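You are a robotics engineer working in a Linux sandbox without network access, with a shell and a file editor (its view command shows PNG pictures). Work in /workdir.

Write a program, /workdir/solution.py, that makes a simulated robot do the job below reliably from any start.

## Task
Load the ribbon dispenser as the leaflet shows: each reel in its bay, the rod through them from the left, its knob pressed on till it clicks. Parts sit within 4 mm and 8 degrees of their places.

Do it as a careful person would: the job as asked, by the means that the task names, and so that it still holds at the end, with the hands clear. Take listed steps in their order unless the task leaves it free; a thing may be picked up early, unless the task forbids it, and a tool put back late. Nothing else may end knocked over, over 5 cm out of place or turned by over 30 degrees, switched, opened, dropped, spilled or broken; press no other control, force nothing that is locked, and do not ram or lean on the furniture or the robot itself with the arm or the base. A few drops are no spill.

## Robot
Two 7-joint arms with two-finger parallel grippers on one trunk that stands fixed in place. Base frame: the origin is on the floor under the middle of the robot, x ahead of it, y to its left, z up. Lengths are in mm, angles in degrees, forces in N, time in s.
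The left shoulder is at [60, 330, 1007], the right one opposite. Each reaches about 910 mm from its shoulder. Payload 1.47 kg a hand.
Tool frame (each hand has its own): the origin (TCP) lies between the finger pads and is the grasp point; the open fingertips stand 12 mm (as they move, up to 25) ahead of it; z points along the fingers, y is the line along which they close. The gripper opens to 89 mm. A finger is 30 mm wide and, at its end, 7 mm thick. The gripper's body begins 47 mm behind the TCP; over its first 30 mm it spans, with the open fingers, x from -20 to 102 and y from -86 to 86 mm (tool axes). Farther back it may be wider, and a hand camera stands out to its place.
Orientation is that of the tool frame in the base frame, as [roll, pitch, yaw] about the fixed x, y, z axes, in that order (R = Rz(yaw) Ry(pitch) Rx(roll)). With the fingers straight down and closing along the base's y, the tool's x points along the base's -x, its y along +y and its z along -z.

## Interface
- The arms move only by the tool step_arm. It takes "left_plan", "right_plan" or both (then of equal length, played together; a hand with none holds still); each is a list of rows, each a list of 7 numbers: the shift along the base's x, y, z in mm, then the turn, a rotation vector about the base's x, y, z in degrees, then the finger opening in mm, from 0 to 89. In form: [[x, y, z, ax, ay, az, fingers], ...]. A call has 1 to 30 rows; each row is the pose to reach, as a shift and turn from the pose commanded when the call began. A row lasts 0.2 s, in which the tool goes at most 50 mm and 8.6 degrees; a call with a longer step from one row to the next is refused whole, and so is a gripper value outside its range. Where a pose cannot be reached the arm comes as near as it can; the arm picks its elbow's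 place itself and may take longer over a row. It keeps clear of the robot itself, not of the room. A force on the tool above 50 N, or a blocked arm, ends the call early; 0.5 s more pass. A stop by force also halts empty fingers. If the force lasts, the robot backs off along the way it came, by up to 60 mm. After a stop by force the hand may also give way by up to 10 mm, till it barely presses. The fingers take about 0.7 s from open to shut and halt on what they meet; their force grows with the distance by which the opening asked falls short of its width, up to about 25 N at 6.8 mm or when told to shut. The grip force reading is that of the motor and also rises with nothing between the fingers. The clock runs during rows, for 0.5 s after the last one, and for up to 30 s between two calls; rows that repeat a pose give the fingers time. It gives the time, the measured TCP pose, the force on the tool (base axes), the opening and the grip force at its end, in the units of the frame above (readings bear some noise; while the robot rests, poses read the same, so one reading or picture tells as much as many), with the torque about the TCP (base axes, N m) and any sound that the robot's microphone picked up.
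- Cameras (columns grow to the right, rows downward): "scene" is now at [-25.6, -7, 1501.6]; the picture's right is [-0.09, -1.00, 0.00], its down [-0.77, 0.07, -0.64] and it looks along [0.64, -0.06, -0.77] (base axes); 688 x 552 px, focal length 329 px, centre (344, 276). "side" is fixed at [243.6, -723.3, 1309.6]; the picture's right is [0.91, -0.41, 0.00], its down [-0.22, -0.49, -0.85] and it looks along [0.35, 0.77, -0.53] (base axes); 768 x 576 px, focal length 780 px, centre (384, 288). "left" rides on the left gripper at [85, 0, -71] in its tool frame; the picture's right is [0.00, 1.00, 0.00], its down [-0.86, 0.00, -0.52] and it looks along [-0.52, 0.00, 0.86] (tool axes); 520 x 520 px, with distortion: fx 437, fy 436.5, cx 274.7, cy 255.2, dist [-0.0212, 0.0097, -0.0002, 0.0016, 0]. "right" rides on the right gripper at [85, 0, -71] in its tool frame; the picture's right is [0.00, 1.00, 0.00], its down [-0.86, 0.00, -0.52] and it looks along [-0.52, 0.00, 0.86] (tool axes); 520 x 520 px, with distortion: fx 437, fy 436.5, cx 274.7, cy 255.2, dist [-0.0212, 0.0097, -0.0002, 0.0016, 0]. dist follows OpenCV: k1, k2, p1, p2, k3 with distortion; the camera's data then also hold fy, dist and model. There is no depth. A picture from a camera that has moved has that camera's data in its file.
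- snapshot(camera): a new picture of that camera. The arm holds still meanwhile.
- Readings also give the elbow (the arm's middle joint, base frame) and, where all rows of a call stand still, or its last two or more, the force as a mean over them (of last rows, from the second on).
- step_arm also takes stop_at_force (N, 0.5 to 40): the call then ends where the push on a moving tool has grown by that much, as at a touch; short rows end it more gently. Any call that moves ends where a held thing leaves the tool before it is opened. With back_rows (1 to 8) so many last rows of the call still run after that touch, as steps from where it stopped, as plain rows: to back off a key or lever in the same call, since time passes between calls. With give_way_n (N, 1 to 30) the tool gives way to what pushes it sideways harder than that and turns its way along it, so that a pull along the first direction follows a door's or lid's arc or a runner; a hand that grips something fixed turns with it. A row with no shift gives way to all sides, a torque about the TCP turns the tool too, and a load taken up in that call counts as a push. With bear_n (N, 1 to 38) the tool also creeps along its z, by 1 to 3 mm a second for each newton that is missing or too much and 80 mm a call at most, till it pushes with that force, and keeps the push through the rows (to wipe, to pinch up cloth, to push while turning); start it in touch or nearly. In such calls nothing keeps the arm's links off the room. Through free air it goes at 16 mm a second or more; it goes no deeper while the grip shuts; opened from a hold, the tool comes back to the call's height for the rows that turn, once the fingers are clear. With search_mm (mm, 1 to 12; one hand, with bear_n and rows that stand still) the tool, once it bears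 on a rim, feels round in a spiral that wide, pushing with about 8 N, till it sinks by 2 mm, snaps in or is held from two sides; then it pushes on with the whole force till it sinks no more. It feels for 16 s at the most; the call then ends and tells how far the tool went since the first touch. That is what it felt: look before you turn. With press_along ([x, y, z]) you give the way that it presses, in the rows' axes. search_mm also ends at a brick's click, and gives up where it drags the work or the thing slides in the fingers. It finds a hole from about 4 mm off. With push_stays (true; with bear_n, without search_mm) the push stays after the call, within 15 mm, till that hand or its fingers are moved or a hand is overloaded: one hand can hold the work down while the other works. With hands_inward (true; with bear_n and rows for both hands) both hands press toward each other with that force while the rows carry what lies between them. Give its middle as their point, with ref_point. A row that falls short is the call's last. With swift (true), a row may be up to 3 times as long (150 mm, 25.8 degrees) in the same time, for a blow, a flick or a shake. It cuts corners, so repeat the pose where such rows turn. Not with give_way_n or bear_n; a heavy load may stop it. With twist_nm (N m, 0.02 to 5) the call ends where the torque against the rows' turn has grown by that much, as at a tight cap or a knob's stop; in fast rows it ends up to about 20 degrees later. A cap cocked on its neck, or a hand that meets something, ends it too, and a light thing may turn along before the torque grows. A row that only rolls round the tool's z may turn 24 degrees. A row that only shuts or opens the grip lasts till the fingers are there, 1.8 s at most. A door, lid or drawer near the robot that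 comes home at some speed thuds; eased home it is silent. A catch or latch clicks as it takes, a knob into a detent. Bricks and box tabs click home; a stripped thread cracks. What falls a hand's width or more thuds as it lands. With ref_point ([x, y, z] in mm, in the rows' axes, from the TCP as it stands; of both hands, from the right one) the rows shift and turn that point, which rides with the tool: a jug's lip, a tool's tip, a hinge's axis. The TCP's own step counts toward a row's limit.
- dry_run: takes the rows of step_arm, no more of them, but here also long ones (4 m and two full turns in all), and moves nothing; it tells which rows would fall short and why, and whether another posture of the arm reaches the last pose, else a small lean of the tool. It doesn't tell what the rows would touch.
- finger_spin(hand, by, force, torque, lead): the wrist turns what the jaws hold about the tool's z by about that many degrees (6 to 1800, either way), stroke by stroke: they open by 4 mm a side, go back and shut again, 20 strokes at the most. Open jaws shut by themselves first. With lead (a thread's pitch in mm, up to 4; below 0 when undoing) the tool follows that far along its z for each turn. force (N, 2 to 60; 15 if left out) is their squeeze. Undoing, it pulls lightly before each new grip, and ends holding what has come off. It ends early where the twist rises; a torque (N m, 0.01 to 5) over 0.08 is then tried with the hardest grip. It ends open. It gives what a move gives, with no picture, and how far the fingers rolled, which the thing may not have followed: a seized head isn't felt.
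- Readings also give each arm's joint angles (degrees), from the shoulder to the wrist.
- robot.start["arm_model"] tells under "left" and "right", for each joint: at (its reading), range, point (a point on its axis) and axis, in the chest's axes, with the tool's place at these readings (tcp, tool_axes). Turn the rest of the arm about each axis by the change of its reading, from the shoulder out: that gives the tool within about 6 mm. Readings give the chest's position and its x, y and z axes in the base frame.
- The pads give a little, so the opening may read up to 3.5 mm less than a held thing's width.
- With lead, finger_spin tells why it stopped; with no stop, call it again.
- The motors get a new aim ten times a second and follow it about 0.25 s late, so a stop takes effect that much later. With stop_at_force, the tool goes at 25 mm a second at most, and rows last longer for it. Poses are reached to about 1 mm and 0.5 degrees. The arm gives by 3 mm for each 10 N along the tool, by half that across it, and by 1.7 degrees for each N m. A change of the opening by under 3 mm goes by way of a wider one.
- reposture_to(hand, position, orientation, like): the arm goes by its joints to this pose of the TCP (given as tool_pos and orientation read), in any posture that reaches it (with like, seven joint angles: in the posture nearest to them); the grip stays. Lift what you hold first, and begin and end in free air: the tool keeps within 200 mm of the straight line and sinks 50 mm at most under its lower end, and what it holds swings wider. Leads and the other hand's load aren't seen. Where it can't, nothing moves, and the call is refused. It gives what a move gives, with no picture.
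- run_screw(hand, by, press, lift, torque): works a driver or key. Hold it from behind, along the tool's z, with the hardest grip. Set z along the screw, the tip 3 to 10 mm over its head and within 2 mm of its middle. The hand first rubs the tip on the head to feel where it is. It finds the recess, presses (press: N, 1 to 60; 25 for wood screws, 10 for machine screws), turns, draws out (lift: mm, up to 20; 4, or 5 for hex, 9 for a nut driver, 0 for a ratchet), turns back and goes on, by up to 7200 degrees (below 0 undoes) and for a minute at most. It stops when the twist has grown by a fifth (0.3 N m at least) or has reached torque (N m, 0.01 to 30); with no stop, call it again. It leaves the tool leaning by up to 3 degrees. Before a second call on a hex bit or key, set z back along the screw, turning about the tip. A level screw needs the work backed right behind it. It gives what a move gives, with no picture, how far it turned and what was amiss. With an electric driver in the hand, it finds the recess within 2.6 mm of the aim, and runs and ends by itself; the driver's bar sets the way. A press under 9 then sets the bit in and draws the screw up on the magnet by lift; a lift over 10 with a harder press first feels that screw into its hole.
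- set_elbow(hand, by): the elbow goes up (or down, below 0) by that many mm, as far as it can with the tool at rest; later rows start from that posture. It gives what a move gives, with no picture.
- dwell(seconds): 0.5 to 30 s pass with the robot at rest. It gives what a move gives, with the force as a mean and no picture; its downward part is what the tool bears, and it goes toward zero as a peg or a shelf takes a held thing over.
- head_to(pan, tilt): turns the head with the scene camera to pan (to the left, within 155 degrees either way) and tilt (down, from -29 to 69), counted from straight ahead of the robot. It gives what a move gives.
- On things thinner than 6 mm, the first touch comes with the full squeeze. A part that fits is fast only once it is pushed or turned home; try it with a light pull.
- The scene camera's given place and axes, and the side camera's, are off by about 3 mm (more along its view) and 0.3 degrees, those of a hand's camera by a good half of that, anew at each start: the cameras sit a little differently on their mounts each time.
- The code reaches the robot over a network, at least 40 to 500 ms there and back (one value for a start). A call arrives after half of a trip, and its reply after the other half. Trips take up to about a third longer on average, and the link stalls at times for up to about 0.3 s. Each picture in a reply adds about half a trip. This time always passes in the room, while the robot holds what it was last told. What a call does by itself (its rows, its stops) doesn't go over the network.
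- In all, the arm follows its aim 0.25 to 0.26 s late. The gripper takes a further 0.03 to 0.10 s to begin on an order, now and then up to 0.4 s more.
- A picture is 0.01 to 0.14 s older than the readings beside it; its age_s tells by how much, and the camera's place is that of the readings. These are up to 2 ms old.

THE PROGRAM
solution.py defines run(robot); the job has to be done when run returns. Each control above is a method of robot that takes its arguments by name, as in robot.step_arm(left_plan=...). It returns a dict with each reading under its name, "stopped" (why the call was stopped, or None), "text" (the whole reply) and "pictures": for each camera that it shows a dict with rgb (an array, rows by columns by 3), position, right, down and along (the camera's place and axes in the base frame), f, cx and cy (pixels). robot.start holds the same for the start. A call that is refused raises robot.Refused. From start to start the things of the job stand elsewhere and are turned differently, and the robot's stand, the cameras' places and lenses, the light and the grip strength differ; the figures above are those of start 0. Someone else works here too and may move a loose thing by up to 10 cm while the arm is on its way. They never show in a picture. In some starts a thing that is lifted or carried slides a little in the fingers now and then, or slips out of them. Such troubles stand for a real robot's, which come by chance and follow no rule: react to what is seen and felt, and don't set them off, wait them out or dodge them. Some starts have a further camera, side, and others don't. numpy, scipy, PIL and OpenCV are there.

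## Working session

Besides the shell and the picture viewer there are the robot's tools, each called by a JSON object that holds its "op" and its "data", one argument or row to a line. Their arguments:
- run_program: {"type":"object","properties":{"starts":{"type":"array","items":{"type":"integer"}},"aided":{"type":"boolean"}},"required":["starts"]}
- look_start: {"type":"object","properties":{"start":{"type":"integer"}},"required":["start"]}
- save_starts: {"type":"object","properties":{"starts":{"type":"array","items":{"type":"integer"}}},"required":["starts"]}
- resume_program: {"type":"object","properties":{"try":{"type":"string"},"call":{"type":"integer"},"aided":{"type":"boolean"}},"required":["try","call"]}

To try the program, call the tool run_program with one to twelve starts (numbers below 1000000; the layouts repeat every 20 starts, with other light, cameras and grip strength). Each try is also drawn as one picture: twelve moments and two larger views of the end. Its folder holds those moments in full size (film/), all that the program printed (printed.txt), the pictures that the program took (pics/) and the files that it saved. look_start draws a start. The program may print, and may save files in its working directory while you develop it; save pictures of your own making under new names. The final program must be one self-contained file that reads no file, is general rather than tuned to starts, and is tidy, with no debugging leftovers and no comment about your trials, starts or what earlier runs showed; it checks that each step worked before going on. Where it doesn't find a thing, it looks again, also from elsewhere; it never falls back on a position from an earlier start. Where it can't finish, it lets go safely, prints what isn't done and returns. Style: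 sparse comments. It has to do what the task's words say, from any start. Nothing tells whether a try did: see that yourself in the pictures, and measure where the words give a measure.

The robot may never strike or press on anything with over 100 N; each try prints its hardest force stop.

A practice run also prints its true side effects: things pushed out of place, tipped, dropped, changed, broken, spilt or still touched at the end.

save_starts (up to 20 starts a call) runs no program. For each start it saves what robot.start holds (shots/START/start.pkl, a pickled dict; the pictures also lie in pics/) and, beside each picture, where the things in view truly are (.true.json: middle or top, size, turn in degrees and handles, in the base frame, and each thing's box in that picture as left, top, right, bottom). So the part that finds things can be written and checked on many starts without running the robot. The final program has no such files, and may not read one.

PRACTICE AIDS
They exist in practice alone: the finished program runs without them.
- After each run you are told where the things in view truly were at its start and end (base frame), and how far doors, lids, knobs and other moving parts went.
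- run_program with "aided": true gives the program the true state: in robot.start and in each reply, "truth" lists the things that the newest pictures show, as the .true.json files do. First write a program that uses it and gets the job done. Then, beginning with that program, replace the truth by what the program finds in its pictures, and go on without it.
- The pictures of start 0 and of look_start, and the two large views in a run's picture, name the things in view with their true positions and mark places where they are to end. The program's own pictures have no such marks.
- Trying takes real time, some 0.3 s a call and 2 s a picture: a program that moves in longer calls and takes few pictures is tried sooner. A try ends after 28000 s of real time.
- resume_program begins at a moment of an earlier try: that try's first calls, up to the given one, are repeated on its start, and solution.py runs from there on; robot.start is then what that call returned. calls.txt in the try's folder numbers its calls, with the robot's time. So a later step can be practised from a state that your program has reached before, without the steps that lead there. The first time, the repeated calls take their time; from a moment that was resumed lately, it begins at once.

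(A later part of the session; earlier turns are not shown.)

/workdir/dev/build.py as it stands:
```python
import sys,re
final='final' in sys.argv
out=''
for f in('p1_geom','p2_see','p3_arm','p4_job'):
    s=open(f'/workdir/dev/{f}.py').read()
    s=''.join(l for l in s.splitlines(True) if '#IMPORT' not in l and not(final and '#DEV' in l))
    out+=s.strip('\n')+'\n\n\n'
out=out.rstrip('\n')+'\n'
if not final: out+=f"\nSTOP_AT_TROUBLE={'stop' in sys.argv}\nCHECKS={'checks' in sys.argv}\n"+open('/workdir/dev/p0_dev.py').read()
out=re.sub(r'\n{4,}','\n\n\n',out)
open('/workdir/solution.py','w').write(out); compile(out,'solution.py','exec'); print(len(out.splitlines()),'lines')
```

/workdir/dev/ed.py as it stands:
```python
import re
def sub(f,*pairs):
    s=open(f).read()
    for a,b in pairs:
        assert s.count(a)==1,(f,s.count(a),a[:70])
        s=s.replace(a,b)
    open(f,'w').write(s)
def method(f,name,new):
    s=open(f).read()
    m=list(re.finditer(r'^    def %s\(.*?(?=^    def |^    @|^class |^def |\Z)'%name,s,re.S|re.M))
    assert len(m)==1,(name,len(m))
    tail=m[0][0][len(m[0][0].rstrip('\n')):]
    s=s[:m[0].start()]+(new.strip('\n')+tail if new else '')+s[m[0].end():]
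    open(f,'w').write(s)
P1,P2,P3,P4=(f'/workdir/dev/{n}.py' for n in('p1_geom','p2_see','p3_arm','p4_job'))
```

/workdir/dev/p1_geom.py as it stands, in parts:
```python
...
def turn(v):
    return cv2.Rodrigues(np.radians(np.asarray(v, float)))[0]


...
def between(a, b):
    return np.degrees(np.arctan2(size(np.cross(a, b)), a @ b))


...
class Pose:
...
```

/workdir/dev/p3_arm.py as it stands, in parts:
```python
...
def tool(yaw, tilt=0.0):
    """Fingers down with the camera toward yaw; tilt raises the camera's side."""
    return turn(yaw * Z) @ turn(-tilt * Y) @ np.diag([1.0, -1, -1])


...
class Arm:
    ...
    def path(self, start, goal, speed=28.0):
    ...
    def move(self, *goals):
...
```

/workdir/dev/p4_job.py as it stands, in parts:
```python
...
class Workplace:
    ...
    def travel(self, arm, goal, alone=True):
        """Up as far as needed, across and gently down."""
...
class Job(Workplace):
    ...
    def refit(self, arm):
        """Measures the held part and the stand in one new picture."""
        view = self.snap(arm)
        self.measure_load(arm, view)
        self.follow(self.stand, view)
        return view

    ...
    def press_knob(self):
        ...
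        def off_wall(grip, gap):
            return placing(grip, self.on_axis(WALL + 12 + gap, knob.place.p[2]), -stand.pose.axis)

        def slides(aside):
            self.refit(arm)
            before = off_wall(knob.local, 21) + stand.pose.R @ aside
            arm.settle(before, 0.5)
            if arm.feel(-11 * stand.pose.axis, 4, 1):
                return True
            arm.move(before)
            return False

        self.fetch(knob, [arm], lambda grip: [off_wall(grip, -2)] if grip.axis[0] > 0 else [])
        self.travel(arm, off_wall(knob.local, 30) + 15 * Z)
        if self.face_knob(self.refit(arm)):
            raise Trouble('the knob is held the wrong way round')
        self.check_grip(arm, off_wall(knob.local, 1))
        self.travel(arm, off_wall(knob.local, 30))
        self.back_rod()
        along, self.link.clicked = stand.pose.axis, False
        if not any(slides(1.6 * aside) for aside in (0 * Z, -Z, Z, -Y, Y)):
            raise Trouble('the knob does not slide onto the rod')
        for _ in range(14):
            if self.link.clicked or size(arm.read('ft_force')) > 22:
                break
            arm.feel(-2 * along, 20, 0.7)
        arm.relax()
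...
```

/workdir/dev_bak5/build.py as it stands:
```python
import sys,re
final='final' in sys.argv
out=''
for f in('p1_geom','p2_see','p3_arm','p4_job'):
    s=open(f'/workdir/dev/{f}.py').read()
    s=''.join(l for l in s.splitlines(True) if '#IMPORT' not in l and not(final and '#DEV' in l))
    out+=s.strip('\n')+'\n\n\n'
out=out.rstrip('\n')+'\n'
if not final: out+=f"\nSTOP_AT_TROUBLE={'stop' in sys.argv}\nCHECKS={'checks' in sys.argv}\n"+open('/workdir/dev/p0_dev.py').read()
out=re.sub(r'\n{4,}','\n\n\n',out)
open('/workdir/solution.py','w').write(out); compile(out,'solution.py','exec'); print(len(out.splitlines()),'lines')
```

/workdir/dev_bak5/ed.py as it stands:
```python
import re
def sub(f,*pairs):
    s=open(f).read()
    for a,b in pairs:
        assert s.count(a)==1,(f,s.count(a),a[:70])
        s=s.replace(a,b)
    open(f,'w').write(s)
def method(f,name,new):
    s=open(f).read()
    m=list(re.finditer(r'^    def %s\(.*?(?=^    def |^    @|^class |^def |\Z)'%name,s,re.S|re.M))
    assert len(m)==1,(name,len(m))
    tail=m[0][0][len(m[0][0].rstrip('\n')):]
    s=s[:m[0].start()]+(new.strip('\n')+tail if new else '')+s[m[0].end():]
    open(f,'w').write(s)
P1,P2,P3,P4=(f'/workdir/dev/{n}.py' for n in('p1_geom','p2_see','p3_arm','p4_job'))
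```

View /tmp/m.png

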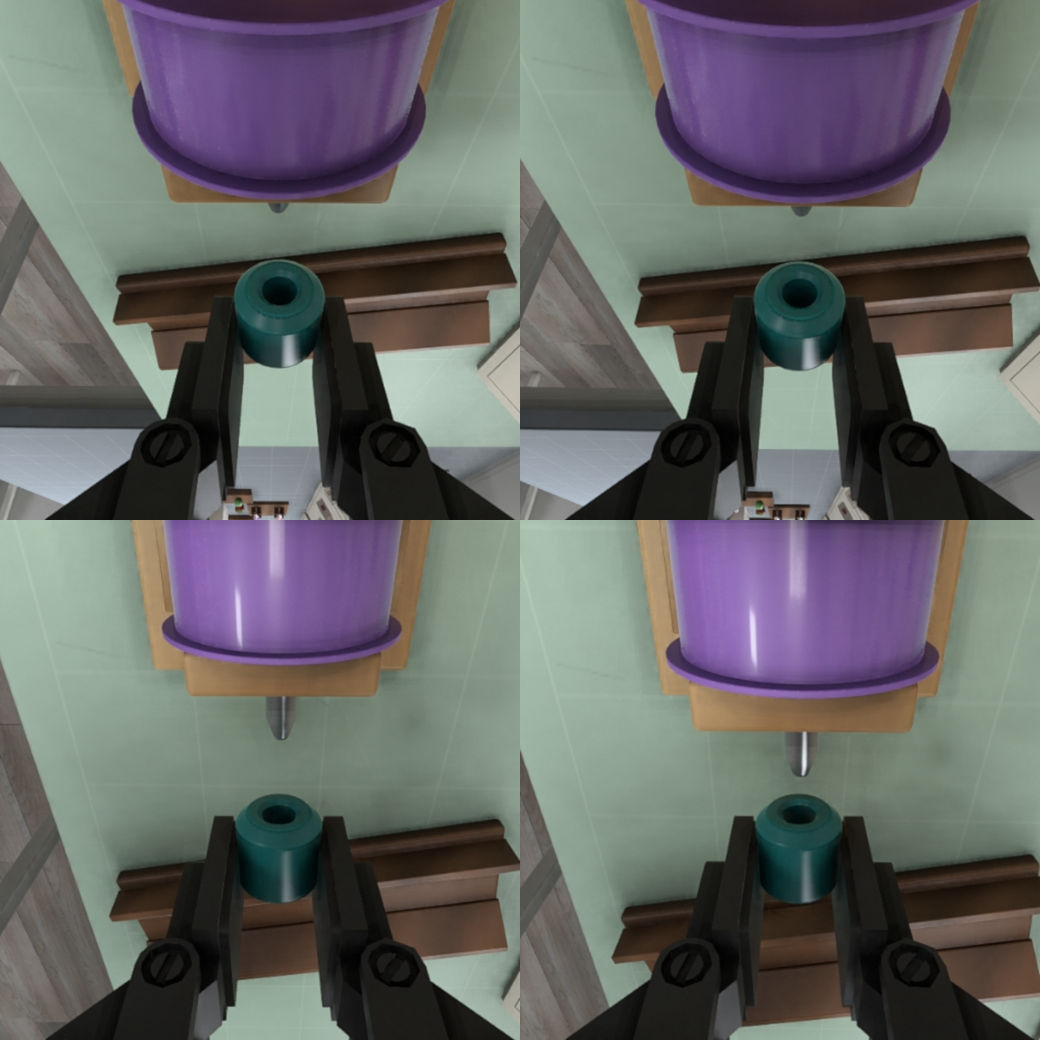

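```bash
cd /workdir; ls runs/030_start3000/film; sed -n 225,262p runs/030_start3000/calls.txt | tr '\n' ';'; echo; ls runs/030_start3000/pics/*.png | tail -42 | head -14; for d in runs/024_* runs/025_* runs/030_*; do echo "$d: $(tr '\n' '|' < $d/printed.txt | cut -c1-330)"; done
```

```text
00_0s.png
01_47s.png
02_85s.png
03_157s.png
04_219s.png
05_303s.png
06_382s.png
07_525s.png
08_600s.png
09_672s.png
10_753s.png
11_809s.png
225 477.6 s snapshot;226 481.9 s step_arm;227 483.0 s dwell;228 483.2 s snapshot;229 486.5 s step_arm;230 487.9 s step_arm;231 489.1 s dwell;232 489.4 s snapshot;233 491.1 s step_arm;234 493.5 s step_arm;235 494.5 s step_arm;236 496.0 s step_arm;237 497.2 s step_arm;238 499.4 s dwell;239 500.8 s step_arm;240 505.0 s step_arm;241 507.5 s step_arm;242 508.7 s dwell;243 510.3 s step_arm;244 511.6 s step_arm;245 512.8 s step_arm;246 514.3 s step_arm;247 517.2 s step_arm;248 518.3 s dwell;249 518.5 s snapshot;250 525.1 s step_arm;251 526.3 s dwell;252 526.4 s snapshot;253 530.7 s step_arm;254 531.8 s dwell;255 532.0 s snapshot;256 536.2 s step_arm;257 537.4 s dwell;258 537.5 s snapshot;259 539.0 s dwell;260 539.1 s snapshot;261 545.8 s step_arm;262 547.0 s dwell;
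runs/030_start3000/pics/220_right.png
runs/030_start3000/pics/226_right.png
runs/030_start3000/pics/229_right.png
runs/030_start3000/pics/233_right.png
runs/030_start3000/pics/236_right.png
runs/030_start3000/pics/241_right.png
runs/030_start3000/pics/245_right.png
runs/030_start3000/pics/250_right.png
runs/030_start3000/pics/255_scene.png
runs/030_start3000/pics/258_right.png
runs/030_start3000/pics/261_right.png
runs/030_start3000/pics/265_right.png
runs/030_start3000/pics/283_right.png
runs/030_start3000/pics/287_scene.png
runs/024_start2000: While setting the stand: the stand is not where it was.|The dispenser is loaded.|
runs/024_start2001: While setting the stand: the views of the stand disagree.|While setting the stand: the views of the stand disagree.|The dispenser is loaded.|
runs/024_start2002: The dispenser is loaded.|
runs/024_start2003: The dispenser is loaded.|
runs/024_start2004: While threading the rod: the rod slipped out of the fingers.|While threading the rod: the rod was not found.|While threading the rod: the rod was not found.|While threading the rod: the rod was not found.|Stopped, since the rod was not found. Not done: threading the rod, pressing the knob on.|
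runs/024_start2005: While threading the rod: the rod slipped out of the fingers.|While threading the rod: the rod slipped out of the fingers.|The dispenser is loaded.|
runs/024_start2006: The dispenser is loaded.|
runs/024_start2007: The dispenser is loaded.|
runs/024_start2008: The dispenser is loaded.|
runs/024_start2009: While pressing the knob on: the knob slipped out of the fingers.|The dispenser is loaded.|
runs/025_start2010: While setting the stand: the stand slipped out of the fingers.|The dispenser is loaded.|
runs/025_start2011: The dispenser is loaded.|
runs/025_start2012: While threading the rod: the rod slipped out of the fingers.|While threading the rod: the rod was not found.|While threading the rod: the rod was not found.|While threading the rod: the rod was not found.|Stopped, since the rod was not found. Not done: threading the rod, pressing the knob on.|
runs/025_start2013: While pressing the knob on: the knob cannot be turned the right way.|The dispenser is loaded.|
runs/025_start2014: The dispenser is loaded.|
runs/025_start2015: The dispenser is loaded.|
runs/025_start2016: The dispenser is loaded.|
runs/025_start2017: While setting the stand: the stand is not where it was.|The dispenser is loaded.|
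runs/025_start2018: While loading the red reel: the red reel slipped out of the fingers.|The dispenser is loaded.|
runs/025_start2019: The dispenser is loaded.|
runs/030_start3000: While pressing the knob on: the knob slipped out of the fingers.|While pressing the knob on: the knob was not found.|While pressing the knob on: the knob was not found.|While pressing the knob on: the knob was not found.|Stopped, since the knob was not found. Not done: pressing the knob on.|
runs/030_start3001: The dispenser is loaded.|
runs/030_start3002: The dispenser is loaded.|
runs/030_start3003: The dispenser is loaded.|
runs/030_start3004: While pressing the knob on: the knob is not where it was.|The dispenser is loaded.|
runs/030_start3005: While setting the stand: the stand is not where it was.|The dispenser is loaded.|
runs/030_start3006: While pressing the knob on: the stand is not where it was.|While pressing the knob on: the stand is not where it was.|While pressing the knob on: the stand is not where it was.|While pressing the knob on: the stand is not where it was.|While pressing the knob on: the stand is not where it was.|The dispenser is loaded.|
runs/030_start3007: The dispenser is loaded.|
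runs/030_start3008: The dispenser is loaded.|
runs/030_start3009: The dispenser is loaded.|
```

View /workdir/runs/030_start3000/film.png

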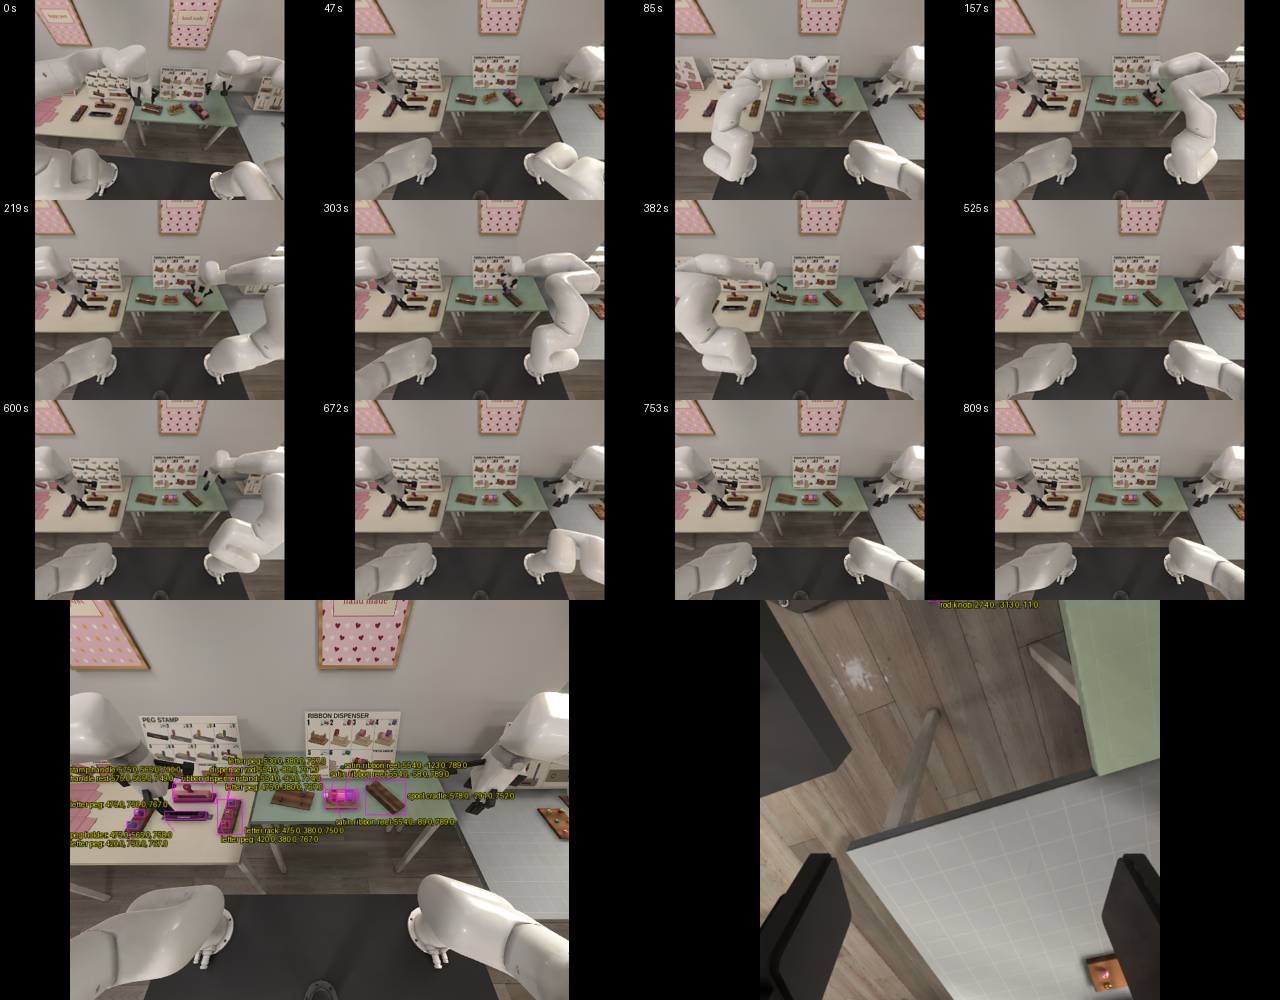

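```bash
cd /workdir/dev; python - <<'E'
from ed import *
sub(P4,
("""        def slides(aside):
            self.refit(arm)
""","""        def lookout():
            \"\"\"The pose before the wall, tipped back as far as the camera needs to see past the reels.\"\"\"
            pose = off_wall(knob.local, 30)
            centre, low = pose @ knob.local.p, max(0, between(pose.axis, Z) - 90)
            return Pose(centre, turn(low * pose.R[:, 1])) @ (pose + -centre)

        def slides(aside):
            arm.move(lookout())
            self.refit(arm)
"""),
("        self.travel(arm, off_wall(knob.local, 30) + 15 * Z)\n","        self.travel(arm, lookout() + 15 * Z)\n"),
("        self.travel(arm, off_wall(knob.local, 30))\n","        self.travel(arm, lookout())\n"))
E
cd ..; python dev/build.py
python - <<'E'
import sys; sys.path.insert(0,'/workdir/dev')
from h import *
for t in (-25,-10,0,20):
    pose=Pose((600,-100,800),tool(90,t)); c=pose@(17*Z); low=max(0,between(pose.axis,Z)-90)
    q=Pose(c,turn(low*pose.R[:,1]))@(pose+-c)
    print(t,low,q.p,q.axis*100,q@(17*Z)-c)
E
```

```text
1637 lines
-25 25.00000000000003 [ 600.  -107.2  801.6] [  0. 100.   0.] [0. 0. 0.]
-10 10.0 [ 600.  -103.   800.3] [  0. 100.  -0.] [0. 0. 0.]
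0 0 [ 600. -100.  800.] [  0. 100.   0.] [0. 0. 0.]
20 0 [ 600. -100.  800.] [ 0.  94.  34.2] [0. 0. 0.]
```

{"op": "run_program", "data": {
  "starts": [3006,2013,2001]
}}

```text
start 3006: the program ran to its end; ended at 820 s after 357 calls; force stops 0; side effects: none; picture: runs/031_start3006/film.png
truly, at the start (base frame, mm): ribbon dispenser stand middle [639.0, -53.0, 774.0], turned 54.0 degrees; satin ribbon reel middle [636.0, -210.0, 777.0], turned -169.0 degrees; satin ribbon reel middle [569.0, -224.0, 777.0], turned -169.0 degrees; satin ribbon reel middle [692.0, -199.0, 777.0], turned -169.0 degrees; dispenser rod middle [601.0, 211.0, 766.0], turned -73.0 degrees; rod knob middle [641.0, 153.0, 764.0], turned 72.0 degrees; spool cradle middle [625.0, -213.0, 752.0], turned 11.0 degrees; letter peg middle [470.0, 430.0, 767.0], turned -90.0 degrees; rod rest middle [627.0, 200.0, 753.0], turned -106.0 degrees; letter peg middle [525.0, 430.0, 767.0], turned -90.0 degrees; letter rack middle [525.0, 430.0, 750.0], turned -90.0 degrees; letter peg middle [580.0, 430.0, 767.0], turned -90.0 degrees
truly, at the end (base frame, mm): ribbon dispenser stand middle [607.0, -20.0, 774.0], turned -90.0 degrees; satin ribbon reel middle [607.0, 14.0, 789.0], turned 0.0 degrees; satin ribbon reel middle [607.0, -17.0, 789.0], turned 0.0 degrees; satin ribbon reel middle [606.0, -51.0, 789.0], turned 0.0 degrees; dispenser rod middle [607.0, -17.0, 791.0], turned 0.0 degrees; rod knob middle [606.0, -88.0, 791.0], turned 180.0 degrees; letter peg middle [470.0, 430.0, 767.0], turned -90.0 degrees; letter peg middle [525.0, 430.0, 767.0], turned -90.0 degrees; letter rack middle [525.0, 430.0, 750.0], turned -90.0 degrees; letter peg middle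 [580.0, 430.0, 767.0], turned -90.0 degrees; peg holder middle [525.0, 615.0, 758.0], turned -90.0 degrees; stamp handle middle [625.0, 615.0, 790.0], turned -90.0 degrees; handle rest middle [625.0, 615.0, 749.0], turned -90.0 degrees; spool cradle middle [625.0, -213.0, 752.0], turned 11.0 degrees
The dispenser is loaded.

start 2013: the program ran to its end; ended at 661 s after 311 calls; force stops 0; side effects: none; picture: runs/031_start2013/film.png
truly, at the start (base frame, mm): ribbon dispenser stand middle [621.0, -88.0, 774.0], turned -155.0 degrees; satin ribbon reel middle [645.0, -273.0, 777.0], turned -173.0 degrees; satin ribbon reel middle [577.0, -282.0, 777.0], turned -173.0 degrees; satin ribbon reel middle [702.0, -266.0, 777.0], turned -173.0 degrees; dispenser rod middle [603.0, 193.0, 766.0], turned -66.0 degrees; rod knob middle [650.0, 140.0, 764.0], turned 79.0 degrees; spool cradle middle [634.0, -274.0, 752.0], turned 7.0 degrees; rod rest middle [630.0, 185.0, 753.0], turned -98.0 degrees
truly, at the end (base frame, mm): ribbon dispenser stand middle [600.0, -30.0, 774.0], turned -90.0 degrees; satin ribbon reel middle [600.0, 5.0, 789.0], turned -172.0 degrees; satin ribbon reel middle [599.0, -25.0, 789.0], turned -179.0 degrees; satin ribbon reel middle [599.0, -60.0, 789.0], turned -3.0 degrees; dispenser rod middle [600.0, -25.0, 791.0], turned -1.0 degrees; rod knob middle [599.0, -96.0, 791.0], turned -1.0 degrees; letter peg middle [470.0, 480.0, 767.0], turned -90.0 degrees; letter peg middle [525.0, 480.0, 767.0], turned -90.0 degrees; letter rack middle [525.0, 480.0, 750.0], turned -90.0 degrees; letter peg middle [580.0, 480.0, 767.0], turned -90.0 degrees; peg holder middle [525.0, 665.0, 758.0], turned -90.0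 degrees; spool cradle middle [634.0, -275.0, 752.0], turned 7.0 degrees; stamp handle middle [625.0, 665.0, 790.0], turned -90.0 degrees
The dispenser is loaded.

start 2001: the program ran to its end; ended at 731 s after 299 calls; force stops 0; side effects: none; picture: runs/031_start2001/film.png
truly, at the start (base frame, mm): ribbon dispenser stand middle [538.0, 12.0, 774.0], turned 77.0 degrees; satin ribbon reel middle [536.0, -290.0, 777.0], turned -169.0 degrees; satin ribbon reel middle [468.0, -303.0, 777.0], turned -169.0 degrees; satin ribbon reel middle [592.0, -279.0, 777.0], turned -169.0 degrees; dispenser rod middle [476.0, 249.0, 766.0], turned -60.0 degrees; rod knob middle [528.0, 202.0, 764.0], turned 85.0 degrees; rod rest middle [504.0, 244.0, 753.0], turned -93.0 degrees; spool cradle middle [524.0, -292.0, 752.0], turned 11.0 degrees; leaflet middle [734.0, 26.0, 873.0], turned -87.0 degrees; letter peg middle [425.0, 480.0, 767.0], turned -90.0 degrees; letter peg middle [480.0, 480.0, 767.0], turned -90.0 degrees; letter peg middle [370.0, 480.0, 767.0], turned -90.0 degrees; letter rack middle [425.0, 480.0, 750.0], turned -90.0 degrees
truly, at the end (base frame, mm): ribbon dispenser stand middle [530.0, -40.0, 774.0], turned -90.0 degrees; satin ribbon reel middle [530.0, -7.0, 789.0], turned -180.0 degrees; satin ribbon reel middle [530.0, -37.0, 789.0], turned -180.0 degrees; satin ribbon reel middle [531.0, -72.0, 789.0], turned -180.0 degrees; dispenser rod middle [530.0, -37.0, 791.0], turned -180.0 degrees; rod knob middle [530.0, -109.0, 791.0], turned 1.0 degrees; letter peg middle [370.0, 480.0, 767.0], turned -90.0 degrees; letter peg middle [425.0, 480.0, 767.0], turned -90.0 degrees; letter rack middle [425.0,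 480.0, 750.0], turned -90.0 degrees; letter peg middle [480.0, 480.0, 767.0], turned -90.0 degrees; spool cradle middle [524.0, -293.0, 752.0], turned 11.0 degrees; peg holder middle [425.0, 665.0, 758.0], turned -90.0 degrees; rod rest middle [503.0, 244.0, 753.0], turned -92.0 degrees; stamp handle middle [525.0, 665.0, 790.0], turned -90.0 degrees; handle rest middle [525.0, 665.0, 749.0], turned -90.0 degrees
While setting the stand: the stand is not where it was.
The dispenser is loaded.
```

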